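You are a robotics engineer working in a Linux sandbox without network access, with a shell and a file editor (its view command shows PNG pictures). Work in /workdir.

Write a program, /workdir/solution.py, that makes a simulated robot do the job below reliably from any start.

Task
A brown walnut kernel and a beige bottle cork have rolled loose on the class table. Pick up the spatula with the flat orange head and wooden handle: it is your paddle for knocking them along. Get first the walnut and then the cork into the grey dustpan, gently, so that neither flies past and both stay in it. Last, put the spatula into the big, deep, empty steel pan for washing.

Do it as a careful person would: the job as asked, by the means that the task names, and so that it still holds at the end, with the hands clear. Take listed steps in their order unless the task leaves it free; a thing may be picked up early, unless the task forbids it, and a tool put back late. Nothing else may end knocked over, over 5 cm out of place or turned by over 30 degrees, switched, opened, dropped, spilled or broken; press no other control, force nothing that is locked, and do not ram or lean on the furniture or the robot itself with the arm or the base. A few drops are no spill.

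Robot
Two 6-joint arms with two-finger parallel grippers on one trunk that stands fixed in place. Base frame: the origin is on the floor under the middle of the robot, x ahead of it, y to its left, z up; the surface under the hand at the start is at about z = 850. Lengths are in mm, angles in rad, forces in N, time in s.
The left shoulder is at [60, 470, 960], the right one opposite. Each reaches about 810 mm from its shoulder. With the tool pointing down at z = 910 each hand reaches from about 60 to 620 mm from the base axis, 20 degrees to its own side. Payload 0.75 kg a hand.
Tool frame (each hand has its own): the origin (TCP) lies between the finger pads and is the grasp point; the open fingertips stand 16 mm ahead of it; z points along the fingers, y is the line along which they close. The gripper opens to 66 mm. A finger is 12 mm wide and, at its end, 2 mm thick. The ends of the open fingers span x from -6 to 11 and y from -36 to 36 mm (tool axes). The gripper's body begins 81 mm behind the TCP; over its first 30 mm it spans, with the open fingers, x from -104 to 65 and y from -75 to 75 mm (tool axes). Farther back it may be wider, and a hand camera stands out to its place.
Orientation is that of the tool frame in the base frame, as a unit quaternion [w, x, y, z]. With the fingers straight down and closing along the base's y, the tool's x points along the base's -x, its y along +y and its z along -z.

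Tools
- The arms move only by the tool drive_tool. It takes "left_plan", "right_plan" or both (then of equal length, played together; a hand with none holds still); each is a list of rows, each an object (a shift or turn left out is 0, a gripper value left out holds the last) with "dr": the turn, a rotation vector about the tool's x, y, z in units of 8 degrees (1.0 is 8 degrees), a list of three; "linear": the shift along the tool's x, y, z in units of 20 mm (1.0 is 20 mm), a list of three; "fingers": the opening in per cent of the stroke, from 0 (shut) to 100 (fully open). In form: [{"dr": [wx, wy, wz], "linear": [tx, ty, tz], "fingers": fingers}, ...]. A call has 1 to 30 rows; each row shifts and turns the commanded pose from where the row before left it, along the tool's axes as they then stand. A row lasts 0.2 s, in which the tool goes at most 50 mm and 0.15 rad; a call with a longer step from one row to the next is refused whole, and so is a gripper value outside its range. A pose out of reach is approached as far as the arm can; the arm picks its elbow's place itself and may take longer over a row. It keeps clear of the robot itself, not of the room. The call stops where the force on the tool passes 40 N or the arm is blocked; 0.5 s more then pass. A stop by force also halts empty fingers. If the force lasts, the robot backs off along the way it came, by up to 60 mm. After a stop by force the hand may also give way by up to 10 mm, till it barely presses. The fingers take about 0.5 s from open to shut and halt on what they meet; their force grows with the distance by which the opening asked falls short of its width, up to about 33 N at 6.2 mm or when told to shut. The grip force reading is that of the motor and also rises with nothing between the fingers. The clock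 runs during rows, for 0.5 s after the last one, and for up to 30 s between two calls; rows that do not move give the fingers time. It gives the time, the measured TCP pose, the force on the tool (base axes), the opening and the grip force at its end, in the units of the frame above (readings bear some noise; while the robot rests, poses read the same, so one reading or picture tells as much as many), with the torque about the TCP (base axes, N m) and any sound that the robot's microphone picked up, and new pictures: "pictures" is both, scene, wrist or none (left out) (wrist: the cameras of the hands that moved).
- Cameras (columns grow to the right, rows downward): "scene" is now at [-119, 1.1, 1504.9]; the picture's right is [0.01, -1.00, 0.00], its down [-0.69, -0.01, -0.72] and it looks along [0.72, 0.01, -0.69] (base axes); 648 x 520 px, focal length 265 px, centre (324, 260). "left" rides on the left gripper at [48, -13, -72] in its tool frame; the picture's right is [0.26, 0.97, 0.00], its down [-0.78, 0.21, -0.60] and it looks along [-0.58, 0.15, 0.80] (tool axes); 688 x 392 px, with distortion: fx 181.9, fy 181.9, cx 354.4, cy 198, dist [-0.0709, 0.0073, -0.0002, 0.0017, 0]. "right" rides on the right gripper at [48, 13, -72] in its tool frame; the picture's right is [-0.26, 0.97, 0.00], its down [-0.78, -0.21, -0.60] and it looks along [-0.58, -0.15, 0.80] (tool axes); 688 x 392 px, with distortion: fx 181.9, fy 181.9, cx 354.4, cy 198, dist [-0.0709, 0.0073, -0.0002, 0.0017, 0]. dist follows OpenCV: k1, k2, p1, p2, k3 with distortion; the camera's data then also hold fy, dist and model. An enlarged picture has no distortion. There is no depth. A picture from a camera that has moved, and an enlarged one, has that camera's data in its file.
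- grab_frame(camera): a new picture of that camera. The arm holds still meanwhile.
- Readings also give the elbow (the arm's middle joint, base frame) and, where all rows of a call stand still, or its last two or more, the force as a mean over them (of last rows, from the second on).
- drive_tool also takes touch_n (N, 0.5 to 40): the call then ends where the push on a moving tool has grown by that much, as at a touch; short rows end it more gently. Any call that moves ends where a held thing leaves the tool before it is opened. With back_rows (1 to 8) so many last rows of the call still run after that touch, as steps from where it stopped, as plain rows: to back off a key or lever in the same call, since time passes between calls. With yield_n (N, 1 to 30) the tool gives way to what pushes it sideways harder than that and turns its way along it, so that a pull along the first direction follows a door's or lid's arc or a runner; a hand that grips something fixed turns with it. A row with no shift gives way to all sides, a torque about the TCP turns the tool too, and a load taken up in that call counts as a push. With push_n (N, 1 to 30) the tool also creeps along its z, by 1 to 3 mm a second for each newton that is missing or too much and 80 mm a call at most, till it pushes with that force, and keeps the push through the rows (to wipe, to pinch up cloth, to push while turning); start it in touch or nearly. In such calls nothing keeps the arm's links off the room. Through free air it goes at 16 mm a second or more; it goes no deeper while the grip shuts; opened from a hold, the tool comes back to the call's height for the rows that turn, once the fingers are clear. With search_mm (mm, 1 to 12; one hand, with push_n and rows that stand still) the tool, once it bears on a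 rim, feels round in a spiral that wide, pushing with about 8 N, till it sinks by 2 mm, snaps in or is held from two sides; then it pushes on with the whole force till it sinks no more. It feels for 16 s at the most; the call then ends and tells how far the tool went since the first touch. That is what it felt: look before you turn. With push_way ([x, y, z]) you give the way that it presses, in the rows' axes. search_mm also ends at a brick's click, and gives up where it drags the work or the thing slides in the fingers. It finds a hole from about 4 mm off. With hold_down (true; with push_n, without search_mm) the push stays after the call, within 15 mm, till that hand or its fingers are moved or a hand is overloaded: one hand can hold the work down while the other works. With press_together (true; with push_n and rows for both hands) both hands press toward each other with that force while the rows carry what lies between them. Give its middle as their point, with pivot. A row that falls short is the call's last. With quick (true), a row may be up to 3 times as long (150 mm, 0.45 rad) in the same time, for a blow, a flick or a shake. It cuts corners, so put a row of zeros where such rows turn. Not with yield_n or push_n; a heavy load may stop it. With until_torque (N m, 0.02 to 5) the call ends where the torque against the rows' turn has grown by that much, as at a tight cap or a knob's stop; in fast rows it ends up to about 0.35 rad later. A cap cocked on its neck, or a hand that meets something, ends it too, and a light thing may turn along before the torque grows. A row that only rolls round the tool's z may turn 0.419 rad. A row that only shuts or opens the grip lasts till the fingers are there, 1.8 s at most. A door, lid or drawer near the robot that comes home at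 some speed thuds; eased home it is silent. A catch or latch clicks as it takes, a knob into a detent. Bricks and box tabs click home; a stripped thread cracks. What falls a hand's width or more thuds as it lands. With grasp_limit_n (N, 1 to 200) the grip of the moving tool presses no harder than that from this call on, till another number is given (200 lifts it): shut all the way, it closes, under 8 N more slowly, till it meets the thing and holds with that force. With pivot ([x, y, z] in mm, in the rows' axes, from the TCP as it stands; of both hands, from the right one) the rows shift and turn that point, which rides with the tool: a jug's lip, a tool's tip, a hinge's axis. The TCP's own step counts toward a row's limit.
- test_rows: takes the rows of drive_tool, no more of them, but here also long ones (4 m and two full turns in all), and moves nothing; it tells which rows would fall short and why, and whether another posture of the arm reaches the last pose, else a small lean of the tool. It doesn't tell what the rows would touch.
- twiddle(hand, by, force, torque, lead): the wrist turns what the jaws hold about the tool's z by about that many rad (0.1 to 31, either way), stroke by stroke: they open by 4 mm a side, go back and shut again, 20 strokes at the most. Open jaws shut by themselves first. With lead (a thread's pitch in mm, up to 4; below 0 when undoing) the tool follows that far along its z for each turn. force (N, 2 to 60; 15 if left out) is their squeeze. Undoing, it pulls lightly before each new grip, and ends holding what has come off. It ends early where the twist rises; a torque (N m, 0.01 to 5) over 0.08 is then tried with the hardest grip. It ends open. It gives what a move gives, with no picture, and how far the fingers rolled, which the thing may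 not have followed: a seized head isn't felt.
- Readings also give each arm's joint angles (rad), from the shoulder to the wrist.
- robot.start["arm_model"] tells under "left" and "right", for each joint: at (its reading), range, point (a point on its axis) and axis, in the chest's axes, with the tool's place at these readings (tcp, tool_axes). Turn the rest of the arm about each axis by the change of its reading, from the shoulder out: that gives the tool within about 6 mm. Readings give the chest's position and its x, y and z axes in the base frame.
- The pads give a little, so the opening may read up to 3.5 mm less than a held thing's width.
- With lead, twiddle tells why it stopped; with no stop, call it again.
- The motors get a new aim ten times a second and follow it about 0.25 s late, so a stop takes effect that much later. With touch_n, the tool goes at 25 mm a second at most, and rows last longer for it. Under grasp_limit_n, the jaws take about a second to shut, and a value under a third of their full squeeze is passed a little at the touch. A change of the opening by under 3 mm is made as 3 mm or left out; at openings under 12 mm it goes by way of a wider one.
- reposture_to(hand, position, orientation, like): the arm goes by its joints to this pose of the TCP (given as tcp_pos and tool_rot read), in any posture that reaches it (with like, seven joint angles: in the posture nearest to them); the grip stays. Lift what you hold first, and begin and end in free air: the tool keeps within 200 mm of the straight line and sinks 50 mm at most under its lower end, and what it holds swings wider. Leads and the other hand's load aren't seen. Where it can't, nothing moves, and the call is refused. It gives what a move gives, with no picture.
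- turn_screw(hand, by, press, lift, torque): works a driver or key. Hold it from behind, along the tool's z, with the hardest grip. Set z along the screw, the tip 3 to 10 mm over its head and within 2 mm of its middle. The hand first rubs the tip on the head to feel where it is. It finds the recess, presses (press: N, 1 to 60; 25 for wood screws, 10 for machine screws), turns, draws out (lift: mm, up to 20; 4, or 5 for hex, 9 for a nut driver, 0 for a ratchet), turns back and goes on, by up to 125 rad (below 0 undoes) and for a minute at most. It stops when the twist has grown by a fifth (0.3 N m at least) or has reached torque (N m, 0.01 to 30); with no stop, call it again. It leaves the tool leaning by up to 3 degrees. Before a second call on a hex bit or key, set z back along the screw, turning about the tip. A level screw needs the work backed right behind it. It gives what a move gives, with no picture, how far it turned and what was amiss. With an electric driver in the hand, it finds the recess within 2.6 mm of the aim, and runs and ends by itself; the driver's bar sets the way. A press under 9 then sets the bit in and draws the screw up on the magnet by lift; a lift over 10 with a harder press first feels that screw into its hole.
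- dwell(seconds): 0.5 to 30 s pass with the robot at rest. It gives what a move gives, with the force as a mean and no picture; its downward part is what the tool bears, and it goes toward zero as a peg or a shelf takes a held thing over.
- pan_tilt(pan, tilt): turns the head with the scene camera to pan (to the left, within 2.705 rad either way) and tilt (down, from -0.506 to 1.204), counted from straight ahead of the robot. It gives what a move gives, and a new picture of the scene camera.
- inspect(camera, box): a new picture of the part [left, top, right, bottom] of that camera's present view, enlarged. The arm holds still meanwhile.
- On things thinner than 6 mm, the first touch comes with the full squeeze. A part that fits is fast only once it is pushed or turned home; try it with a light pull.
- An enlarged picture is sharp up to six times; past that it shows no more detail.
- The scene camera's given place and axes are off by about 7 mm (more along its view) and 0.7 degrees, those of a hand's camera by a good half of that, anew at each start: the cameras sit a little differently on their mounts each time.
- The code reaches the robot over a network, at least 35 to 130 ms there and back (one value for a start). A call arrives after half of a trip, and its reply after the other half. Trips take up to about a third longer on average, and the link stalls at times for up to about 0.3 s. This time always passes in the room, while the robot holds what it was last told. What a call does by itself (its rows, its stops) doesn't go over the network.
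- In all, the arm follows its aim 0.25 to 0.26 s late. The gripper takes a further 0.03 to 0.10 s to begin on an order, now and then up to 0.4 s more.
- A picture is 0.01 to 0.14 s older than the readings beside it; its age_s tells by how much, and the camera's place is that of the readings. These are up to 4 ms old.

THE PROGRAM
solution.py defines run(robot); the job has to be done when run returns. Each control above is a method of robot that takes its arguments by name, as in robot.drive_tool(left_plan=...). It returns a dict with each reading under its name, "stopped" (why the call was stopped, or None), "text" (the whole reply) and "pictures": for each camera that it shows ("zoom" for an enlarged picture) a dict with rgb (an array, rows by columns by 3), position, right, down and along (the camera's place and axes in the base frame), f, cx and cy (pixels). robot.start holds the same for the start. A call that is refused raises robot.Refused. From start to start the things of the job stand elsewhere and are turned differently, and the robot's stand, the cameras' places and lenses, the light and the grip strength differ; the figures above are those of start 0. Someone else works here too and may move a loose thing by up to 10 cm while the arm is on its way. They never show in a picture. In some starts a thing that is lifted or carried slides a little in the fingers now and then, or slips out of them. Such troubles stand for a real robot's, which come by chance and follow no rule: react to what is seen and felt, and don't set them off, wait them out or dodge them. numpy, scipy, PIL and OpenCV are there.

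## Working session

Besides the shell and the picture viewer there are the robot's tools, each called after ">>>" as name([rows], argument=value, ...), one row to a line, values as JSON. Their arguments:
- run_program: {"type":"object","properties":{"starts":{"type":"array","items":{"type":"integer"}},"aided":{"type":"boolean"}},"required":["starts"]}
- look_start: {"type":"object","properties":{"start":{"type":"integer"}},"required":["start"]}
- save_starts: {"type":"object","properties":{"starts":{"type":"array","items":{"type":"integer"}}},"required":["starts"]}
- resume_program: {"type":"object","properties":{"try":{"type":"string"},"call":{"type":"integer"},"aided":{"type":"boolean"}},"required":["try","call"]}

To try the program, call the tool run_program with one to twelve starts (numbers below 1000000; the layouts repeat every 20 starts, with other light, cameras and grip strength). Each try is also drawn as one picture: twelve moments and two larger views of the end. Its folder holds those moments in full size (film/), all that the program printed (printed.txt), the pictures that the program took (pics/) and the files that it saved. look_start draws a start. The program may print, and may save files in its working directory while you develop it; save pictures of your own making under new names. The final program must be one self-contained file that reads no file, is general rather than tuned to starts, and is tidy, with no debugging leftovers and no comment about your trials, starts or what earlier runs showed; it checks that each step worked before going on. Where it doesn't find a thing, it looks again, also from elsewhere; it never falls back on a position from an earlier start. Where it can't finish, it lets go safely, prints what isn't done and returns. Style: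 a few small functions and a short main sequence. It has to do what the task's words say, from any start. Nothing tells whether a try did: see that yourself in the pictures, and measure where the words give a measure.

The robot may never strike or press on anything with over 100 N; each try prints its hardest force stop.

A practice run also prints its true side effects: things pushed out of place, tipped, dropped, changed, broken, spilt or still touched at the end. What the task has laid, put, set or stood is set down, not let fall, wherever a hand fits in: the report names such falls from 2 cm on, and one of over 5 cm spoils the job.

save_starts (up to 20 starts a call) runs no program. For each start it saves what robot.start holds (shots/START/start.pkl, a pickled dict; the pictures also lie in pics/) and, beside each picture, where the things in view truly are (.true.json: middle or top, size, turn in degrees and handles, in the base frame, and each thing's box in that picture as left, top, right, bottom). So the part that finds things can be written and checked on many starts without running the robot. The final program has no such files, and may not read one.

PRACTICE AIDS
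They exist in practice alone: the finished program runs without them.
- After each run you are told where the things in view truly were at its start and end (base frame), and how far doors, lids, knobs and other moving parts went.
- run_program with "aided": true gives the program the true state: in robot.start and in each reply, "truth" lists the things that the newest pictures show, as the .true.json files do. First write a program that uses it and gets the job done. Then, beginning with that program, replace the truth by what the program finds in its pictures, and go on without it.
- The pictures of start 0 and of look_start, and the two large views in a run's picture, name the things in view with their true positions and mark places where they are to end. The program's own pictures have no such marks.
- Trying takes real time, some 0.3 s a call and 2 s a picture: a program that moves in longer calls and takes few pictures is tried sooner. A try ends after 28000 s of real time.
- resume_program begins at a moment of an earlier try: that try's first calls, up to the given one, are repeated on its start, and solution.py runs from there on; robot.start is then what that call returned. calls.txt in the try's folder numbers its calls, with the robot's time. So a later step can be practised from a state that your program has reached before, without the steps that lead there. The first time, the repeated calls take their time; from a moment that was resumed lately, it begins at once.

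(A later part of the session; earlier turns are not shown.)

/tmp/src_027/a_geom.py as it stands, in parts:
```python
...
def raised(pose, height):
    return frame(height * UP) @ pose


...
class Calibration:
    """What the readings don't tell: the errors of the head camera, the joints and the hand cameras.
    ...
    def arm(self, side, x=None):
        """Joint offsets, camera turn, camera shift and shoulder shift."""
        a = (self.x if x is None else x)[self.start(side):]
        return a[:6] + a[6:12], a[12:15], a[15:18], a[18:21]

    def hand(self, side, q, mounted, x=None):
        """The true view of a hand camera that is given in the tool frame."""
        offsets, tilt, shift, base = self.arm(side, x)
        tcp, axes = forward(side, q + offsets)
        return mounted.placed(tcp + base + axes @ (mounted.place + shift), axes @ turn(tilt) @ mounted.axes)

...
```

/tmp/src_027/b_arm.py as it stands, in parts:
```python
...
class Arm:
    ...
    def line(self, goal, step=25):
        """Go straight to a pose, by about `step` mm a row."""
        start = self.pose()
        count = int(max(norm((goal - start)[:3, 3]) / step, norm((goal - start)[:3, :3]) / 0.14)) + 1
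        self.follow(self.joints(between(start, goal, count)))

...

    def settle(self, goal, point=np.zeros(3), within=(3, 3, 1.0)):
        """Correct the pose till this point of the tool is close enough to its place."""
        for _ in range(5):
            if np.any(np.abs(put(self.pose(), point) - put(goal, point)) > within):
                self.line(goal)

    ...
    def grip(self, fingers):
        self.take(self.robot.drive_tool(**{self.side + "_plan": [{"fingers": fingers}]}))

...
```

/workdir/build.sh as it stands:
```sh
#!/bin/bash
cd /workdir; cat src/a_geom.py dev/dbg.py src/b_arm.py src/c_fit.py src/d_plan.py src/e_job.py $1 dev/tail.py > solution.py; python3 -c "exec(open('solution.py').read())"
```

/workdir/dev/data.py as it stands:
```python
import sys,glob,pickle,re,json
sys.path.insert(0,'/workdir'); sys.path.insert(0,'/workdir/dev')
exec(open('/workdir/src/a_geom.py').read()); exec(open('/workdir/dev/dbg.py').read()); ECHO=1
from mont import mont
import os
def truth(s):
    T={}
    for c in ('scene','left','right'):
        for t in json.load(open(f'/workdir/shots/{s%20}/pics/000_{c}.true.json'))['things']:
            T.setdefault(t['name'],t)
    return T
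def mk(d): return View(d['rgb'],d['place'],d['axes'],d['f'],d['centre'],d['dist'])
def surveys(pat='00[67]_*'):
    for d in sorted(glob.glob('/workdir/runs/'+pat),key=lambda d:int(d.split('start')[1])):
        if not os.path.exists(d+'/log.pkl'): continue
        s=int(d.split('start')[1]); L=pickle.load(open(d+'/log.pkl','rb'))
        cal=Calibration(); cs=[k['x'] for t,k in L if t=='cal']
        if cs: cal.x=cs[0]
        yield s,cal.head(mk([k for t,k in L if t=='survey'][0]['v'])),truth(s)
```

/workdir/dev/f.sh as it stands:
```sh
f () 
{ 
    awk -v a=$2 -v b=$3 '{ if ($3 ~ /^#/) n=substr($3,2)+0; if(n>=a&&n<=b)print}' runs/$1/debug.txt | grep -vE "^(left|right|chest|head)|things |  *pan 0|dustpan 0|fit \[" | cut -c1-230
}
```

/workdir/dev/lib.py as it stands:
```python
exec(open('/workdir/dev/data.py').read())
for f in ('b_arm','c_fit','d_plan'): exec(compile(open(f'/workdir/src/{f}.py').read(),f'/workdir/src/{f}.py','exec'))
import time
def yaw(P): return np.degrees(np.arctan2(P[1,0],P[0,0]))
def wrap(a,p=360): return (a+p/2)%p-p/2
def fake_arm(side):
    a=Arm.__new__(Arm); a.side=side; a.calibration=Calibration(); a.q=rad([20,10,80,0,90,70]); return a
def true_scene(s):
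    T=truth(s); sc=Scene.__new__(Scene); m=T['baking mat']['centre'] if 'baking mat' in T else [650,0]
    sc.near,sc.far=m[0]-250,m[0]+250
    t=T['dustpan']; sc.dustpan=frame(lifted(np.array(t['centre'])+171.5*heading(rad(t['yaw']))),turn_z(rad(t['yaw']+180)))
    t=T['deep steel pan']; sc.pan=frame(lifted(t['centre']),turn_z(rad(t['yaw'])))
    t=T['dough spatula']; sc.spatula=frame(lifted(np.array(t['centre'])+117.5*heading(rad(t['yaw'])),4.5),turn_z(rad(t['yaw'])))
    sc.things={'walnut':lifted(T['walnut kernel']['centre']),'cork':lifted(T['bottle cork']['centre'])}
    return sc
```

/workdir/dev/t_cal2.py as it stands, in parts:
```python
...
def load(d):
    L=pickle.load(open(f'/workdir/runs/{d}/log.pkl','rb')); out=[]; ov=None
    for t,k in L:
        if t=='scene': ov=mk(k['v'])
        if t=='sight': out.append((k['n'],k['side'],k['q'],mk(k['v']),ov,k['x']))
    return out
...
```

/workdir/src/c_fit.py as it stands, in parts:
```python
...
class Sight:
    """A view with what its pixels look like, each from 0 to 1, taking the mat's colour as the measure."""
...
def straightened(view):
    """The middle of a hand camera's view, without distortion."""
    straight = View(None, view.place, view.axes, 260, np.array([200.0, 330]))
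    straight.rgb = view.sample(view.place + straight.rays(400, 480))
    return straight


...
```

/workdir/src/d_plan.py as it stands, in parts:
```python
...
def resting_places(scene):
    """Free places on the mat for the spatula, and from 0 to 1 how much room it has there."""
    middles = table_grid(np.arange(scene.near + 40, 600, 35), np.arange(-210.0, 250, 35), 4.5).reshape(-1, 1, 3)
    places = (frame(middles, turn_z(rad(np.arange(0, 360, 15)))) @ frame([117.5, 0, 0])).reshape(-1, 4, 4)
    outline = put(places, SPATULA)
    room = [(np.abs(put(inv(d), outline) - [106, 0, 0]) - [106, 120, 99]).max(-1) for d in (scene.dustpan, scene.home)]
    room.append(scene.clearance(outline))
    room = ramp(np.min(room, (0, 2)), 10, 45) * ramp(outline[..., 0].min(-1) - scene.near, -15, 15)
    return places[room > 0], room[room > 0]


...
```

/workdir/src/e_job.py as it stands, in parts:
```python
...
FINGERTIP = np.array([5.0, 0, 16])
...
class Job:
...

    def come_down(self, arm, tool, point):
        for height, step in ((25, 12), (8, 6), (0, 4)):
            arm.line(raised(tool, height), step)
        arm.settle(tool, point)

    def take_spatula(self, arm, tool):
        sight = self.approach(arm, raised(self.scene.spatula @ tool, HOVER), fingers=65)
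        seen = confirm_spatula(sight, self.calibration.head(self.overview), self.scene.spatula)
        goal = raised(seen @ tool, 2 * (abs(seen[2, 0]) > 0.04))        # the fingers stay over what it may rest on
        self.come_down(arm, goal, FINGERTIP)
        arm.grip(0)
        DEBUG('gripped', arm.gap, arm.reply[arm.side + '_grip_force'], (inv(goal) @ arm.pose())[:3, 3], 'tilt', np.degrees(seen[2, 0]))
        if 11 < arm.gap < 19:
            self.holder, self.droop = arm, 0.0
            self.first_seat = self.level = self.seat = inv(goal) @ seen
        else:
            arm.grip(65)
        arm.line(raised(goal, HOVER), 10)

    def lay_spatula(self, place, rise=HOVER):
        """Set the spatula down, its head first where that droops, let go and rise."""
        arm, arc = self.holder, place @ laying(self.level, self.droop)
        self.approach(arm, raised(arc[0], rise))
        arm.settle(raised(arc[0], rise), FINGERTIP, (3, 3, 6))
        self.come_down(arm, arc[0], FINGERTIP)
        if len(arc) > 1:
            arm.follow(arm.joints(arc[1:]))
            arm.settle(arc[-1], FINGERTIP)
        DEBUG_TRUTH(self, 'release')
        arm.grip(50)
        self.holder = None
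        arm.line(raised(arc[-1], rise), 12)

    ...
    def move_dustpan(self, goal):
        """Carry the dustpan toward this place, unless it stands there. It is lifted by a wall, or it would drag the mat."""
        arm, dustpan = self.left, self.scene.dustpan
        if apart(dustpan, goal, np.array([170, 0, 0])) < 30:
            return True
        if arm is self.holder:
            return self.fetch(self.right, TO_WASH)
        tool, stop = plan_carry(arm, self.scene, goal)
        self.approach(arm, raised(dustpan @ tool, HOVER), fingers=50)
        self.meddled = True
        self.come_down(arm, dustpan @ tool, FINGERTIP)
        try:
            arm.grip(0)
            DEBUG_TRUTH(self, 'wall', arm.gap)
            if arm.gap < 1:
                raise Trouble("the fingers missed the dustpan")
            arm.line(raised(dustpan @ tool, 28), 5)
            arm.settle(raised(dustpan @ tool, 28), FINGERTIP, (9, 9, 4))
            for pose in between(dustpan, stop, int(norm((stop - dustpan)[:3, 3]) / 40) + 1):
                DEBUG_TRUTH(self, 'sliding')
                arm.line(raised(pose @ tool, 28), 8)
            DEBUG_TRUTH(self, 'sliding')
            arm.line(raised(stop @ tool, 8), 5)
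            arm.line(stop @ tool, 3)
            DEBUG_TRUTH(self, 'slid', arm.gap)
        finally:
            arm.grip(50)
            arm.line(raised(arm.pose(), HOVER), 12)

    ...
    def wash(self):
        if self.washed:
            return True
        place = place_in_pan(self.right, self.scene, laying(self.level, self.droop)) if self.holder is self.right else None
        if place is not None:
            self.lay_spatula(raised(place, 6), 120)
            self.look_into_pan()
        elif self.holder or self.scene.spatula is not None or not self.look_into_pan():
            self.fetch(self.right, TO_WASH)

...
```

```bash
cd /workdir && python3 - <<'E'
def sub(f,a,b):
    s=open(f).read(); assert s.count(a)==1,(f,a); open(f,'w').write(s.replace(a,b))
d='src/d_plan.py'; e='src/e_job.py'; b='src/b_arm.py'
sub(d,'np.arange(-210.0, 250, 35), 4.5)','np.arange(-210.0, 250, 35), 7)')
sub(b,'''    def settle(self, goal, point=np.zeros(3), within=(3, 3, 1.0)):
        """Correct the pose till this point of the tool is close enough to its place."""
        for _ in range(5):
''','''    def settle(self, goal, point, within=(3, 3, 1), tries=5):
        """Correct the pose till this point of the tool is close enough to its place."""
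        for _ in range(tries):
''')
sub(e,'''    def come_down(self, arm, tool, point):
        for height, step in ((25, 12), (8, 6), (0, 4)):
            arm.line(raised(tool, height), step)
        arm.settle(tool, point)
''','''    def come_down(self, arm, tool):
        """The place is put right just above the goal, as fingers that rub on the mat would ruck it up."""
        arm.line(raised(tool, 25), 12)
        arm.line(raised(tool, 8), 6)
        arm.settle(raised(tool, 8), FINGERTIP, (2.5, 2.5, 2.5))
        arm.line(tool, 4)
        arm.settle(tool, FINGERTIP, (5, 5, 1.2), 3)
''')
s=open(e).read(); s=s.replace(', FINGERTIP)\n        arm.grip(0)',')\n        arm.grip(0)').replace('self.come_down(arm, arc[0], FINGERTIP)','self.come_down(arm, arc[0])').replace('self.come_down(arm, dustpan @ tool, FINGERTIP)','self.come_down(arm, dustpan @ tool)').replace('arm.settle(arc[-1], FINGERTIP)','arm.settle(arc[-1], FINGERTIP, (9, 9, 2), 3)').replace('raised(place, 6), 120','raised(place, 5), 120')
open(e,'w').write(s)
E
grep -n "come_down\|settle" src/*.py | cut -c1-140; ./build.sh
```

```text
src/b_arm.py:91:    def settle(self, goal, point, within=(3, 3, 1), tries=5):
src/e_job.py:118:    def come_down(self, arm, tool):
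src/e_job.py:122:        arm.settle(raised(tool, 8), FINGERTIP, (2.5, 2.5, 2.5))
src/e_job.py:124:        arm.settle(tool, FINGERTIP, (5, 5, 1.2), 3)
src/e_job.py:130:        self.come_down(arm, goal)
src/e_job.py:144:        arm.settle(raised(arc[0], rise), FINGERTIP, (3, 3, 6))
src/e_job.py:145:        self.come_down(arm, arc[0])
src/e_job.py:148:            arm.settle(arc[-1], FINGERTIP, (9, 9, 2), 3)
src/e_job.py:184:        self.come_down(arm, dustpan @ tool)
src/e_job.py:191:            arm.settle(raised(dustpan @ tool, 28), FINGERTIP, (9, 9, 4))
src/e_job.py:254:        arm.settle(raised(tool, HOVER), tip, (4, 4, 6))
src/e_job.py:257:        arm.settle(raised(tool, 10), tip, (3, 3, 5))
src/e_job.py:263:        arm.settle(raised(tool, ground + gap), tip)
```

>>> run_program(starts=[348,353,342,343,344,346,340,350,352,341,356,359], aided=true)

```text
start 348: the program ran to its end; ended at 743 s after 422 calls; force stops 0; side effects: none; picture: runs/029_start348/film.png
truly, at the start (base frame, mm): dough spatula middle [484.0, -30.0, 856.0], turned 152.0 degrees; walnut kernel middle [567.0, 173.0, 856.0], turned -123.0 degrees; dustpan middle [533.0, 352.0, 883.0], turned -1.0 degrees; bottle cork middle [558.0, 80.0, 865.0], turned 28.0 degrees; deep steel pan middle [654.0, -313.0, 901.0], turned 177.0 degrees
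truly, at the end (base frame, mm): dough spatula middle [549.0, 140.0, 856.0], turned 1.0 degrees; walnut kernel middle [606.0, 266.0, 861.0], turned 142.0 degrees; dustpan middle [534.0, 348.0, 883.0], turned -1.0 degrees; bottle cork middle [717.0, 276.0, 866.0], turned 56.0 degrees; deep steel pan middle [654.0, -313.0, 901.0], turned 177.0 degrees; lidded tub lid middle [670.0, -650.0, 916.0], turned -180.0 degrees; lidded tub middle [670.0, -650.0, 884.0], turned -180.0 degrees; baking mat middle [655.0, -605.0, 851.0], its own corners [[405.0, -265.0, 851.0], [405.0, -945.0, 851.0], [905.0, -945.0, 851.0], [905.0, -265.0, 851.0]], 100% lying open; lidded tub lid middle [680.0, 830.0, 916.0], turned -177.0 degrees; lidded tub middle [680.0, 830.0, 884.0], turned -177.0 degrees
Not done: the cork into the dustpan; the dustpan back in its place; the spatula into the steel pan (the cork wasn't found)

start 353: the program ran to its end; ended at 765 s after 461 calls; force stops 0; side effects: none; picture: runs/029_start353/film.png
truly, at the start (base frame, mm): dough spatula middle [300.0, -92.0, 856.0], turned 161.0 degrees; walnut kernel middle [352.0, 32.0, 855.0], turned -2.0 degrees; dustpan middle [492.0, 225.0, 883.0], turned 8.0 degrees; bottle cork middle [399.0, 22.0, 865.0], turned 64.0 degrees; deep steel pan middle [432.0, -359.0, 901.0], turned 147.0 degrees; baking mat middle [500.0, 3.0, 851.0], its own corners [[250.0, 348.0, 851.0], [250.0, -342.0, 851.0], [750.0, -342.0, 851.0], [750.0, 348.0, 851.0]], 100% lying open
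truly, at the end (base frame, mm): dough spatula middle [433.0, -359.0, 860.0], turned -3.0 degrees; walnut kernel middle [572.0, 152.0, 861.0], turned -110.0 degrees; dustpan middle [491.0, 225.0, 883.0], turned 9.0 degrees; bottle cork middle [555.0, 175.0, 867.0], turned -96.0 degrees; deep steel pan middle [433.0, -358.0, 901.0], turned 147.0 degrees; lidded tub lid middle [520.0, -750.0, 916.0], turned -180.0 degrees; lidded tub lid middle [530.0, 730.0, 916.0], turned -177.0 degrees; baking mat middle [505.0, -705.0, 851.0], its own corners [[255.0, -365.0, 851.0], [255.0, -1045.0, 851.0], [755.0, -1045.0, 851.0], [755.0, -365.0, 851.0]], 100% lying open; lidded tub middle [520.0, -750.0, 884.0], turned -180.0 degrees; lidded tub middle [530.0, 730.0, 884.0], turned -177.0 degrees; baking mat middle [515.0, 763.0, 851.0], its own corners [[269.0, 1120.0, 851.0], [262.0, 410.0, 851.0], [762.0, 406.0, 851.0], [769.0, 1115.0, 851.0]], 100% lying open

start 342: the program ran to its end; ended at 564 s after 343 calls; force stops 0; side effects: none; picture: runs/029_start342/film.png
truly, at the start (base frame, mm): dough spatula middle [298.0, -167.0, 856.0], turned 93.0 degrees; walnut kernel middle [412.0, 136.0, 855.0], turned -169.0 degrees; dustpan middle [538.0, 290.0, 883.0], turned 180.0 degrees; bottle cork middle [482.0, 121.0, 865.0], turned -91.0 degrees; deep steel pan middle [565.0, -310.0, 901.0], turned -79.0 degrees; baking mat middle [500.0, 53.0, 851.0], its own corners [[250.0, 398.0, 851.0], [250.0, -292.0, 851.0], [749.0, -290.0, 851.0], [750.0, 398.0, 851.0]], 100% lying open
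truly, at the end (base frame, mm): dough spatula middle [560.0, -304.0, 860.0], turned -48.0 degrees; walnut kernel middle [463.0, 229.0, 860.0], turned -135.0 degrees; dustpan middle [545.0, 292.0, 883.0], turned -179.0 degrees; bottle cork middle [479.0, 270.0, 867.0], turned -86.0 degrees; deep steel pan middle [565.0, -309.0, 901.0], turned -79.0 degrees; lidded tub lid middle [520.0, -700.0, 916.0], turned -180.0 degrees; lidded tub middle [520.0, -700.0, 884.0], turned -180.0 degrees; baking mat middle [505.0, -655.0, 851.0], its own corners [[255.0, -315.0, 851.0], [255.0, -995.0, 851.0], [755.0, -995.0, 851.0], [755.0, -315.0, 851.0]], 100% lying open; lidded tub lid middle [530.0, 780.0, 916.0], turned -177.0 degrees; lidded tub middle [530.0, 780.0, 884.0], turned -177.0 degrees; baking mat middle [515.0, 813.0, 851.0], its own corners [[269.0, 1170.0, 851.0], [262.0, 460.0, 851.0], [762.0, 456.0, 851.0], [769.0, 1165.0, 851.0]], 100% lying open; baking spit middle [805.0, 707.0, 882.0], turned -90.0 degrees

start 343: the program ran to its end; ended at 714 s after 429 calls; force stops 0; side effects: none; picture: runs/029_start343/film.png
truly, at the start (base frame, mm): dough spatula middle [302.0, -182.0, 856.0], turned -96.0 degrees; walnut kernel middle [339.0, 77.0, 856.0], turned 165.0 degrees; dustpan middle [587.0, 190.0, 883.0], turned 180.0 degrees; bottle cork middle [456.0, 5.0, 865.0], turned 75.0 degrees; deep steel pan middle [522.0, -263.0, 901.0], turned -157.0 degrees; baking mat middle [550.0, -47.0, 851.0], its own corners [[300.0, 298.0, 851.0], [300.0, -392.0, 851.0], [800.0, -392.0, 851.0], [800.0, 298.0, 851.0]], 100% lying open
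truly, at the end (base frame, mm): dough spatula middle [516.0, -260.0, 860.0], turned -8.0 degrees; walnut kernel middle [552.0, 141.0, 860.0], turned 95.0 degrees; dustpan middle [609.0, 204.0, 883.0], turned -170.0 degrees; bottle cork middle [547.0, 100.0, 867.0], turned 100.0 degrees; deep steel pan middle [523.0, -262.0, 901.0], turned -157.0 degrees; lidded tub lid middle [580.0, 680.0, 916.0], turned -177.0 degrees; lidded tub middle [580.0, 680.0, 884.0], turned -177.0 degrees; lidded tub lid middle [570.0, -800.0, 916.0], turned -180.0 degrees; baking mat middle [565.0, 713.0, 851.0], its own corners [[318.0, 1070.0, 851.0], [313.0, 361.0, 851.0], [812.0, 356.0, 851.0], [818.0, 1066.0, 851.0]], 100% lying open; baking mat middle [555.0, -755.0, 851.0], its own corners [[305.0, -415.0, 851.0], [305.0, -1095.0, 851.0], [805.0, -1095.0, 851.0], [805.0, -415.0, 851.0]], 100% lying open; lidded tub middle [570.0, -800.0, 884.0], turned -180.0 degrees

start 344: the program ran to its end; ended at 1668 s after 935 calls; force stops 0; side effects: none; picture: runs/029_start344/film.png
truly, at the start (base frame, mm): dough spatula middle [390.0, -20.0, 856.0], turned -19.0 degrees; walnut kernel middle [422.0, 98.0, 856.0], turned 61.0 degrees; dustpan middle [588.0, 340.0, 883.0], turned 180.0 degrees; bottle cork middle [474.0, 116.0, 865.0], turned -144.0 degrees; deep steel pan middle [598.0, -255.0, 901.0], turned 108.0 degrees; baking mat middle [550.0, 103.0, 851.0], its own corners [[300.0, 448.0, 851.0], [300.0, -242.0, 851.0], [800.0, -242.0, 851.0], [800.0, 447.0, 851.0]], 100% lying open
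truly, at the end (base frame, mm): dough spatula middle [443.0, 103.0, 856.0], turned 15.0 degrees; walnut kernel middle [545.0, 270.0, 861.0], turned 120.0 degrees; dustpan middle [605.0, 353.0, 883.0], turned -171.0 degrees; bottle cork middle [411.0, 282.0, 866.0], turned -163.0 degrees; deep steel pan middle [598.0, -255.0, 901.0], turned 108.0 degrees; lidded tub lid middle [570.0, -650.0, 916.0], turned -180.0 degrees; lidded tub middle [570.0, -650.0, 884.0], turned -180.0 degrees; baking mat middle [555.0, -605.0, 851.0], its own corners [[305.0, -265.0, 851.0], [305.0, -945.0, 851.0], [805.0, -945.0, 851.0], [805.0, -265.0, 851.0]], 100% lying open; lidded tub lid middle [580.0, 830.0, 916.0], turned -177.0 degrees; lidded tub middle [580.0, 830.0, 884.0], turned -177.0 degrees; baking mat middle [565.0, 863.0, 851.0], its own corners [[319.0, 1220.0, 851.0], [312.0, 510.0, 851.0], [812.0, 506.0, 851.0], [819.0, 1215.0, 851.0]], 100% lying open
Not done: the cork into the dustpan; the dustpan back in its place; the spatula into the steel pan

start 346: the program ran to its end; ended at 698 s after 402 calls; force stops 0; side effects: none; picture: runs/029_start346/film.png
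truly, at the start (base frame, mm): dough spatula middle [301.0, -16.0, 856.0], turned -112.0 degrees; walnut kernel middle [371.0, 174.0, 856.0], turned -38.0 degrees; dustpan middle [502.0, 366.0, 883.0], turned 176.0 degrees; bottle cork middle [531.0, 161.0, 865.0], turned -114.0 degrees; deep steel pan middle [592.0, -244.0, 901.0], turned -83.0 degrees; baking mat middle [500.0, 103.0, 851.0], its own corners [[250.0, 448.0, 851.0], [250.0, -242.0, 851.0], [750.0, -242.0, 851.0], [750.0, 448.0, 851.0]], 100% lying open
truly, at the end (base frame, mm): dough spatula middle [588.0, -253.0, 860.0], turned 66.0 degrees; dustpan middle [511.0, 363.0, 883.0], turned 175.0 degrees; bottle cork middle [443.0, 326.0, 870.0], turned -14.0 degrees; deep steel pan middle [592.0, -244.0, 901.0], turned -83.0 degrees; lidded tub lid middle [520.0, -650.0, 916.0], turned -180.0 degrees; lidded tub middle [520.0, -650.0, 884.0], turned -180.0 degrees; baking mat middle [505.0, -605.0, 851.0], its own corners [[255.0, -265.0, 851.0], [255.0, -945.0, 851.0], [755.0, -945.0, 851.0], [755.0, -265.0, 851.0]], 100% lying open; lidded tub lid middle [530.0, 830.0, 916.0], turned -177.0 degrees; lidded tub middle [530.0, 830.0, 884.0], turned -177.0 degrees; baking mat middle [515.0, 863.0, 851.0], its own corners [[269.0, 1220.0, 851.0], [262.0, 510.0, 851.0], [762.0, 506.0, 851.0], [769.0, 1215.0, 851.0]], 100% lying open

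start 340: the program ran to its end; ended at 790 s after 472 calls; force stops 0; side effects: none; picture: runs/029_start340/film.png
truly, at the start (base frame, mm): dough spatula middle [432.0, -61.0, 856.0], turned -69.0 degrees; walnut kernel middle [494.0, 129.0, 855.0], turned 57.0 degrees; dustpan middle [587.0, 290.0, 883.0], turned 180.0 degrees; bottle cork middle [557.0, -48.0, 865.0], turned 115.0 degrees; deep steel pan middle [503.0, -309.0, 901.0], turned 5.0 degrees; baking mat middle [550.0, 53.0, 851.0], its own corners [[300.0, 398.0, 851.0], [300.0, -292.0, 851.0], [799.0, -292.0, 851.0], [800.0, 398.0, 851.0]], 100% lying open
truly, at the end (base frame, mm): dough spatula middle [497.0, -308.0, 860.0], turned 37.0 degrees; walnut kernel middle [539.0, 213.0, 861.0], turned 126.0 degrees; dustpan middle [609.0, 302.0, 883.0], turned -172.0 degrees; bottle cork middle [546.0, 264.0, 867.0], turned 101.0 degrees; deep steel pan middle [505.0, -307.0, 901.0], turned 4.0 degrees; lidded tub lid middle [570.0, -700.0, 916.0], turned -180.0 degrees; lidded tub middle [570.0, -700.0, 884.0], turned -180.0 degrees; baking mat middle [555.0, -655.0, 851.0], its own corners [[305.0, -316.0, 851.0], [305.0, -995.0, 851.0], [805.0, -995.0, 851.0], [805.0, -315.0, 851.0]], 100% lying open; lidded tub lid middle [580.0, 780.0, 916.0], turned -177.0 degrees; lidded tub middle [580.0, 780.0, 884.0], turned -177.0 degrees; baking mat middle [565.0, 813.0, 851.0], its own corners [[318.0, 1170.0, 851.0], [312.0, 460.0, 851.0], [812.0, 456.0, 851.0], [818.0, 1166.0, 851.0]], 100% lying open

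start 350: the program ran to its end; ended at 590 s after 330 calls; force stops 0; side effects: none; picture: runs/029_start350/film.png
truly, at the start (base frame, mm): dough spatula middle [326.0, -155.0, 856.0], turned -82.0 degrees; walnut kernel middle [305.0, 69.0, 856.0], turned -149.0 degrees; dustpan middle [582.0, 193.0, 883.0], turned -173.0 degrees; bottle cork middle [559.0, -27.0, 865.0], turned 60.0 degrees; deep steel pan middle [596.0, -445.0, 901.0], turned -70.0 degrees; baking mat middle [550.0, -47.0, 851.0], its own corners [[300.0, 298.0, 851.0], [300.0, -392.0, 851.0], [800.0, -392.0, 851.0], [800.0, 298.0, 851.0]], 100% lying open
truly, at the end (base frame, mm): dough spatula middle [591.0, -445.0, 860.0], turned -39.0 degrees; walnut kernel middle [524.0, 138.0, 860.0], turned -110.0 degrees; dustpan middle [587.0, 188.0, 883.0], turned -169.0 degrees; bottle cork middle [546.0, 87.0, 867.0], turned 102.0 degrees; deep steel pan middle [596.0, -445.0, 901.0], turned -70.0 degrees; lidded tub lid middle [580.0, 680.0, 916.0], turned -177.0 degrees; lidded tub middle [580.0, 680.0, 884.0], turned -177.0 degrees; lidded tub lid middle [570.0, -800.0, 916.0], turned -180.0 degrees; baking mat middle [565.0, 713.0, 851.0], its own corners [[318.0, 1070.0, 851.0], [312.0, 360.0, 851.0], [812.0, 356.0, 851.0], [818.0, 1066.0, 851.0]], 100% lying open; baking mat middle [555.0, -755.0, 851.0], its own corners [[305.0, -415.0, 851.0], [305.0, -1095.0, 851.0], [805.0, -1095.0, 851.0], [805.0, -415.0, 851.0]], 100% lying open; lidded tub middle [570.0, -800.0, 884.0], turned -180.0 degrees

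start 352: the program ran to its end; ended at 502 s after 324 calls; force stops 0; side effects: none; picture: runs/029_start352/film.png
truly, at the start (base frame, mm): dough spatula middle [319.0, -65.0, 856.0], turned -79.0 degrees; walnut kernel middle [338.0, 184.0, 856.0], turned -31.0 degrees; dustpan middle [588.0, 290.0, 883.0], turned 180.0 degrees; bottle cork middle [618.0, 87.0, 865.0], turned -174.0 degrees; deep steel pan middle [627.0, -317.0, 901.0], turned -66.0 degrees; baking mat middle [550.0, 53.0, 851.0], its own corners [[300.0, 398.0, 851.0], [300.0, -292.0, 851.0], [800.0, -292.0, 851.0], [800.0, 398.0, 851.0]], 100% lying open
truly, at the end (base frame, mm): dough spatula middle [620.0, -318.0, 860.0], turned -35.0 degrees; walnut kernel middle [524.0, 223.0, 861.0], turned -90.0 degrees; dustpan middle [592.0, 289.0, 883.0], turned 179.0 degrees; bottle cork middle [522.0, 263.0, 867.0], turned -52.0 degrees; deep steel pan middle [627.0, -317.0, 901.0], turned -66.0 degrees; lidded tub lid middle [570.0, -700.0, 916.0], turned -180.0 degrees; lidded tub middle [570.0, -700.0, 884.0], turned -180.0 degrees; baking mat middle [555.0, -655.0, 851.0], its own corners [[305.0, -315.0, 851.0], [305.0, -995.0, 851.0], [805.0, -995.0, 851.0], [805.0, -315.0, 851.0]], 100% lying open; lidded tub lid middle [580.0, 780.0, 916.0], turned -177.0 degrees; lidded tub middle [580.0, 780.0, 884.0], turned -177.0 degrees; baking mat middle [565.0, 813.0, 851.0], its own corners [[319.0, 1170.0, 851.0], [312.0, 460.0, 851.0], [812.0, 456.0, 851.0], [819.0, 1165.0, 851.0]], 100% lying open

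start 341: the program ran to its end; ended at 1672 s after 882 calls; force stops 0; side effects: none; picture: runs/029_start341/film.png
truly, at the start (base frame, mm): dough spatula middle [341.0, -27.0, 856.0], turned -175.0 degrees; walnut kernel middle [359.0, 110.0, 855.0], turned -174.0 degrees; dustpan middle [537.0, 290.0, 883.0], turned 180.0 degrees; bottle cork middle [450.0, 80.0, 865.0], turned -180.0 degrees; deep steel pan middle [500.0, -250.0, 901.0], turned -90.0 degrees; baking mat middle [500.0, 53.0, 851.0], its own corners [[250.0, 398.0, 851.0], [250.0, -292.0, 851.0], [750.0, -292.0, 851.0], [750.0, 398.0, 851.0]], 100% lying open
truly, at the end (base frame, mm): dough spatula middle [430.0, 69.0, 856.0], turned -1.0 degrees; walnut kernel middle [468.0, 215.0, 860.0], turned 85.0 degrees; dustpan middle [543.0, 286.0, 883.0], turned 180.0 degrees; bottle cork middle [358.0, 287.0, 866.0], turned 170.0 degrees; deep steel pan middle [500.0, -250.0, 901.0], turned -90.0 degrees; lidded tub lid middle [520.0, -700.0, 916.0], turned -180.0 degrees; lidded tub middle [520.0, -700.0, 884.0], turned -180.0 degrees; baking mat middle [505.0, -655.0, 851.0], its own corners [[255.0, -315.0, 851.0], [255.0, -995.0, 851.0], [755.0, -995.0, 851.0], [755.0, -315.0, 851.0]], 100% lying open; lidded tub lid middle [530.0, 780.0, 916.0], turned -177.0 degrees; lidded tub middle [530.0, 780.0, 884.0], turned -177.0 degrees; baking mat middle [515.0, 813.0, 851.0], its own corners [[268.0, 1170.0, 851.0], [262.0, 460.0, 851.0], [762.0, 456.0, 851.0], [768.0, 1166.0, 851.0]], 100% lying open; baking spit middle [805.0, 708.0, 882.0], turned -90.0 degrees
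Not done: the cork into the dustpan; the dustpan back in its place; the spatula into the steel pan

start 356: the program ran to its end; ended at 713 s after 435 calls; force stops 0; side effects: none; picture: runs/029_start356/film.png
truly, at the start (base frame, mm): dough spatula middle [314.0, -100.0, 856.0], turned -80.0 degrees; walnut kernel middle [311.0, 60.0, 855.0], turned -115.0 degrees; dustpan middle [533.0, 252.0, 883.0], turned 171.0 degrees; bottle cork middle [551.0, 38.0, 866.0], turned -39.0 degrees; deep steel pan middle [492.0, -340.0, 901.0], turned -92.0 degrees; baking mat middle [500.0, 3.0, 851.0], its own corners [[251.0, 346.0, 851.0], [250.0, -342.0, 851.0], [750.0, -342.0, 851.0], [750.0, 348.0, 851.0]], 100% lying open
truly, at the end (base frame, mm): dough spatula middle [494.0, -343.0, 860.0], turned 119.0 degrees; walnut kernel middle [467.0, 179.0, 860.0], turned -115.0 degrees; dustpan middle [547.0, 259.0, 883.0], turned 175.0 degrees; bottle cork middle [486.0, 220.0, 870.0], turned -13.0 degrees; deep steel pan middle [493.0, -341.0, 901.0], turned -92.0 degrees; lidded tub lid middle [520.0, -750.0, 916.0], turned -180.0 degrees; lidded tub lid middle [530.0, 730.0, 916.0], turned -177.0 degrees; baking mat middle [505.0, -705.0, 851.0], its own corners [[255.0, -365.0, 851.0], [255.0, -1045.0, 851.0], [755.0, -1045.0, 851.0], [755.0, -365.0, 851.0]], 100% lying open; lidded tub middle [520.0, -750.0, 884.0], turned -180.0 degrees; lidded tub middle [530.0, 730.0, 884.0], turned -177.0 degrees; baking mat middle [515.0, 763.0, 851.0], its own corners [[269.0, 1120.0, 851.0], [262.0, 410.0, 851.0], [762.0, 406.0, 851.0], [769.0, 1115.0, 851.0]], 100% lying open; baking spit middle [805.0, 657.0, 882.0], turned -90.0 degrees

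start 359: the program ran to its end; ended at 655 s after 392 calls; force stops 0; side effects: none; picture: runs/029_start359/film.png
truly, at the start (base frame, mm): dough spatula middle [441.0, -127.0, 856.0], turned -175.0 degrees; walnut kernel middle [459.0, 10.0, 855.0], turned -174.0 degrees; dustpan middle [637.0, 190.0, 883.0], turned 180.0 degrees; bottle cork middle [550.0, -20.0, 865.0], turned -180.0 degrees; deep steel pan middle [600.0, -350.0, 901.0], turned -90.0 degrees; baking mat middle [600.0, -47.0, 851.0], its own corners [[350.0, 298.0, 851.0], [350.0, -392.0, 851.0], [850.0, -392.0, 851.0], [850.0, 298.0, 851.0]], 100% lying open
truly, at the end (base frame, mm): dough spatula middle [594.0, -348.0, 860.0], turned -59.0 degrees; walnut kernel middle [591.0, 119.0, 860.0], turned -103.0 degrees; dustpan middle [657.0, 197.0, 883.0], turned -175.0 degrees; bottle cork middle [591.0, 159.0, 867.0], turned -71.0 degrees; deep steel pan middle [598.0, -349.0, 901.0], turned -90.0 degrees; lidded tub lid middle [630.0, 680.0, 916.0], turned -177.0 degrees; lidded tub middle [630.0, 680.0, 884.0], turned -177.0 degrees; lidded tub lid middle [620.0, -800.0, 916.0], turned -180.0 degrees; baking mat middle [615.0, 713.0, 851.0], its own corners [[368.0, 1070.0, 851.0], [362.0, 360.0, 851.0], [862.0, 356.0, 851.0], [868.0, 1066.0, 851.0]], 100% lying open; baking mat middle [605.0, -755.0, 851.0], its own corners [[355.0, -415.0, 851.0], [355.0, -1095.0, 851.0], [855.0, -1095.0, 851.0], [855.0, -415.0, 851.0]], 100% lying open; lidded tub middle [620.0, -800.0, 884.0], turned -180.0 degrees
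```

```bash
cd /workdir; for s in 341 344; do echo == $s; dev/brief.sh 029_start$s | cut -c1-170 | head -32; done; echo == 348;  dev/brief.sh 029_start348 | cut -c1-170 | tail -22
```

```text
== 341

#5 D537 290 y180 
#25 D537 290 y180 s0 [616 909] relay 0.96 stage 0 gripped release 
#49 D537 290 y180 s0 [617 917] gripped a25/190 
#61 D537 290 y180 s0 [618 920] relay 0.94 stage 0 release 
#76 D537 290 y180 s0 [620 921] gripped STOP clock: 209.4 TROUBLE the left arm was stopped 
#89 D537 290 y180 s0 [620 920] gripped a25/190 
#101 D537 290 y180 s0 [620 922] relay 0.94 stage 0 release 
#117 D537 290 y180 s0 [621 922] gripped a25/190 
#129 D537 290 y180 s0 [621 923] relay 0.94 stage 0 release 
#147 D537 290 y180 s0 [620 921] gripped a25/190 
#159 D537 290 y180 s0 [621 922] relay 0.94 stage 0 release 
#173 D537 290 y180 s0 [620 917] gripped STOP clock: 422.6 TROUBLE the left arm was stopped 
#186 D537 290 y180 s0 [621 920] gripped a17/190 
#199 D537 290 y180 s0 [622 919] relay 0.95 stage 0 release 
#216 D537 290 y180 s0 [606 921] gripped a25/190 
#230 D537 290 y180 s0 [607 921] relay 0.94 stage 0 release 
#245 D537 290 y180 s0 [607 922] gripped a25/190 
#257 D537 290 y180 s0 [608 920] relay 0.94 stage 0 release 
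#274 D537 290 y180 s0 [607 921] gripped a25/190 
#286 D537 290 y180 s0 [608 920] relay 0.94 stage 0 release 
#301 D537 290 y180 s0 [607 920] gripped STOP clock: 683.5 TROUBLE the left arm was stopped 
#314 D537 290 y180 s0 [611 920] gripped a25/190 
#326 D537 290 y180 s0 [612 921] relay 0.94 stage 0 release 
#341 D537 290 y180 s0 [610 921] gripped a58/193 
#353 D537 290 y180 Pw(361,74>-4,9 L102 d- g0) a51/196 
#376 D537 290 y180 Pw(302,156>4,9 L58 d- g0) a51/196 
#396 D537 290 y180 Pw(304,228>10,0 L143 d-57 g0) a25/190 
#441 D537 289 y180 s0 [835] s40 [777] relay 0.95 stage 0 release 
#458 D537 289 y179 s0 [853] s40 [788] gripped STOP clock: 935.1 TROUBLE the left arm was stopped 
#471 D537 289 y179 s0 [855] s40 [789] gripped a25/190 
#483 D537 289 y179 s0 [852] s40 [788] relay 0.94 stage 0 release 
== 344

#5 D588 340 y180 
#25 D588 340 y180 s0 [666 747] gripped STOP clock: 99.6 TROUBLE the left arm was stopped 
#39 D588 340 y180 s0 [669 746] gripped a25/190 
#51 D588 340 y180 s0 [670 746] relay 0.95 stage 0 release 
#67 D588 340 y180 s0 [678 748] gripped a25/190 
#79 D587 340 y180 s0 [678 749] relay 0.95 stage 0 release 
#99 D587 340 y180 s0 [680 751] gripped a65/192 
#111 D587 340 y180 Pw(438,71>-4,9 L147 d- g0) a25/190 
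#134 D587 340 y180 s0 [417 910] relay 0.95 stage 0 release 
#149 D587 340 y180 s0 [417 911] gripped a25/190 
#161 D587 340 y180 s0 [417 922] relay 0.95 stage 0 release 
#179 D587 340 y180 s0 [417 924] gripped a25/190 
#191 D587 340 y180 s0 [466 971] relay 0.95 stage 0 release 
#207 D587 340 y180 s0 [466 937] gripped a25/190 
#219 D587 340 y180 s0 [466 977] relay 0.95 stage 0 release 
#237 D587 340 y180 s0 [466 940] gripped a25/190 
#249 D587 340 y180 s0 [466 942] relay 0.95 stage 0 release 
#263 D587 340 y180 s0 [466 937] gripped a70/191 
#275 D587 340 y180 Pw(367,174>0,10 L73 d- g0) a25/190 
#295 D587 340 y179 s0 [320 951] relay 0.95 stage 0 release 
#311 D587 340 y179 s0 [320 949] gripped a25/190 
#323 D585 338 y-180 s0 [320 940] relay 0.95 stage 0 release 
#340 D585 338 y180 s0 [320 940] gripped a25/190 
#352 D585 338 y-180 s0 [320 943] relay 0.95 stage 0 release 
#367 D585 338 y180 s0 [320 941] gripped a25/190 
#379 D585 338 y180 s0 [320 944] relay 0.95 stage 0 release 
#394 D585 338 y180 s0 [320 940] gripped a25/190 
#406 D585 338 y180 s0 [320 943] relay 0.95 stage 0 release 
#421 D585 338 y180 s0 [320 939] gripped a25/190 
#433 D585 338 y180 s0 [320 941] relay 0.95 stage 0 release 
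#449 D585 338 y180 s0 [320 945] gripped a69/190 
== 348

#5 D533 352 y-1 
#25 D533 352 y-1 s0 [2118 2574] s40 [1187 1441] s80 [ 753 1100] sliding sliding sliding slid 
#48 D452 350 y-1 s0 [ 815 1071] relay 0.21 stage 0 gripped release 
#75 D452 350 y-1 s0 [ 816 1072] gripped a71/190 
#89 D452 350 y-1 Pw(530,175>10,-0 L63 d- g0) a71/191 
#113 D452 350 y-1 Pw(577,155>9,4 L102 d- g0) a72/192 
#137 D452 350 y-1 Pw(690,182>-4,9 L80 d- g0) a72/191 
#157 D452 350 y-1 Pw(684,265>-10,0 L153 d-60 g0) a72/192 
#206 D451 350 y-2 Pc(554,49>0,10 L83 d- g0) a72/192 
#227 D450 350 y-2 Pc(522,131>9,4 L170 d- g0) a72/193 
#253 D450 350 y-2 Pc(714,184>-7,7 L41 d- g0) a72/192 
#274 D450 351 y-2 Pc(686,196>-4,9 L80 d- g0) a72/192 
#294 D450 351 y-2 TROUBLE the cork wasn't found a72/192 
#313 D450 351 y-2 TROUBLE the cork wasn't found a72/193 
#332 D450 351 y-2 TROUBLE the cork wasn't found a72/193 
#351 D450 351 y-2 TROUBLE the cork wasn't found a72/191 
#370 D450 351 y-2 TROUBLE the cork wasn't found a71/191 
#389 D450 351 y-2 relay 0.86 stage 0 release 
#402 D450 351 y-2 sliding sliding sliding sliding slid END real 2616
```

```bash
cd /workdir && for s in 341 344; do grep "seat fit" runs/029_start$s/debug.txt | head -12 | cut -c10-120; grep "SCENE" runs/029_start$s/debug.txt | grep "sp None" | head -8 | sed 's/.*#\([0-9]*\).*sp None/\1/' | tr '\n' ' '; echo; done;  . dev/f.sh; f 029_start348 274 300 | grep -v "bared\|pan 0" | cut -c1-200
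```

```text
 #59 seat fit 5.33 [ 2.3  0.5 -0.8] 0.96 match 0.27
 #99 seat fit 4.84 [ 1.2  0.4 -1.2] 1.06 match 0.27
 #127 seat fit -0.19 [ 1.3  0.1 -0.2] -0.03 match 0.02
 #157 seat fit 0.26 [ 2.5  0.2 -0.2] 0.13 match 0.03
 #197 seat fit 1.35 [ 3.  -0.2 -1.1] 0.09 match 0.25
 #228 seat fit 5.75 [ 1.2  0.2 -2.5] 1.18 match 0.36
 #255 seat fit 2.94 [ 1.7  0.1 -0.1] 0.48 match 0.14
 #284 seat fit 9.91 [ 4.3  0.5 -0.3] 1.18 match 0.44
 #324 seat fit 5.97 [ 2.7  0.3 -1.4] 1.19 match 0.32
 #351 seat fit 12.54 [ 3.   0.5 -0.6] 1.12 match 0.5
 #357 seat fit 14.94 [ 9.1 -0.1  0.1] 0.75 match 0.17
 #374 seat fit 18.75 [ 5.8  0.6 -1.2] 1.31 match 0.48
61 (468 626 258 y86 t28) 101 (468 627 256 y86 t27) 129 (469 628 262 y86 t24) 159 (468 630 262 y86 t24) 199 (468 623 248 y85 t34) 230 (467 627 257 y86 t27) 257 (466 629 257 y86 t27) 286 (469 629 249 y86 t32) 
 #49 seat fit 2.88 [ 6.7  0.8 -0.7] 0.1 match 0.37
 #77 seat fit 5.92 [1.8 0.9 0.8] 0.2 match 0.42
 #109 seat fit 4.59 [1.9 1.  0.5] 0.32 match 0.5
 #115 seat fit 8.54 [6.8 0.7 1.4] -0.06 match 0.27
 #132 seat fit 18.34 [7.4 1.1 0.6] 0.73 match 0.43
 #159 seat fit 3.02 [-0.1  0.7  0.8] -0.14 match 0.4
 #189 seat fit 5.96 [2.  0.6 1.1] -0.26 match 0.28
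 #217 seat fit 4.5 [1.5 0.6 0.8] -0.15 match 0.35
 #247 seat fit 11.12 [1.2 0.8 0.5] 0.46 match 0.42
 #273 seat fit -0.18 [1.3 0.6 0.6] 0.44 match 0.74
 #278 seat fit -0.69 [-5.7 -0.2  3.2] -0.36 match 0.53
 #293 seat fit -1.18 [1.3 0.4 0.8] -0.33 match 0.43
51 (457 637 263 y94 t22) 79 (455 631 262 y94 t26) 111 (459 634 263 y94 t23) 134 (456 627 242 y94 t37) 161 (455 630 266 y94 t23) 191 (460 628 260 y94 t27) 219 (457 631 257 y94 t26) 249 (458 626 255 y94 t30) 
1682  469 #274 SCENE dp [447.9 349.1] 178 (450 351 32 y-2 t0) pan [ 651.9 -307.9] -4 (654 -313 50 y177 t0) sp None (455 635 274 y92 t15)
1682  469 #274        walnut [519.5 268.8] in dp [97.  77.6] (520 266 10 y138 t38) cork [673.3 225.2] in dp [-58.3 115.5] (676 225 15 y34 t0)
1683  469 #274 PUSH cork [686.5 196.1] [-4.1  9.1] 80.08 depth -inf -inf gap 0
1683  469 #274 travel left [  8.  43.  43.  71.  59. 103.] 0.24
1703  478 #276 sight left 61 63 0.5
1706  478 #277 seat fit -3.2 [0.9 0.1 1.5] -0.63 match 1.0
1718  482 #280 touch 4 0.06
1720  482 #281     touched x tip [688.9 194.4] low -0.1 true 0 cerr [-1.1  3.4 -0.4] W (520 266 10 y138 t38) C (676 225 15 y33 t0) D (450 351 32 y-2 t0)
1727  484 #284     down x tip [687.8 196.5] low 5.1 true 5 cerr [-1.3  3.4 -0.3] W (520 266 10 y138 t38) C (676 225 15 y34 t0) D (450 351 32 y-2 t0)
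1749  489 #288     d-999 cork tip [652.6 268.4] low 6.1 true 7 cerr [-1.2  4.2 -0.3] W (520 266 10 y138 t38) C (652 279 15 y33 t0) D (450 351 32 y-2 t0)
1757  492 #290 travel left [-14.  16.  50.   0. 114.  76.] 0.21
1769  497 #292 seat fit -2.13 [ 2.5 -0.2  3. ] -0.06 match 1.0
1769  497 #292 seat angle 72.1 pad [-192.5    0.2   -0.5] gap 14.8
1774  497 #294 SCENE dp [447.9 349.1] 178 (450 351 32 y-2 t0) pan [ 652.  -307.8] -4 (654 -313 50 y177 t0) sp None (455 635 273 y92 t15)
1774  497 #294        walnut [519.5 268.9] in dp [97.  77.5] (520 266 10 y138 t38) cork None (651 279 15 y33 t0)
1774  497 #294 travel left [ 20.  15.  65.   0. 100.  20.] 0.14
1793  504 #296 sight left 144 145 1.3
1794  504 #296 travel left [ 45.  15.  65.   0. 100.  45.] 0.11
1802  508 #298 sight left 80 89 0.7
1803  508 #298 travel left [ 15.  10.  70.   0. 100. 105.] 0.12
1815  514 #300 travel left [-14.  16.  50.   0. 114.  76.] 0.12
```

```bash
cd /workdir && cat > dev/t_s1.py <<'E'
exec(open('/workdir/dev/lib.py').read())
ims=[]
for s,ns in ((341,(59,127,157,284)),(344,(49,189,273,293))):
    L=pickle.load(open('runs/029_start%d/log.pkl'%s,'rb'))
    for n in ns:
        k=[k for t,k in L if t=='rest' and k['n']==n][0]; c=Calibration(); c.x=k['x']
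        v=straightened(c.hand(k['side'],k['q'],mk(k['v']))); S=Sight(v)
        ims.append(np.vstack([v.rgb[...,::-1],np.dstack([S.brown*255]*3).astype(np.uint8)])[::1])
    
a=np.hstack(ims[:2]+ims[4:7]); cv2.imwrite('/tmp/v.png',a)
E
python3 dev/t_s1.py
```

```text
(no output)
```

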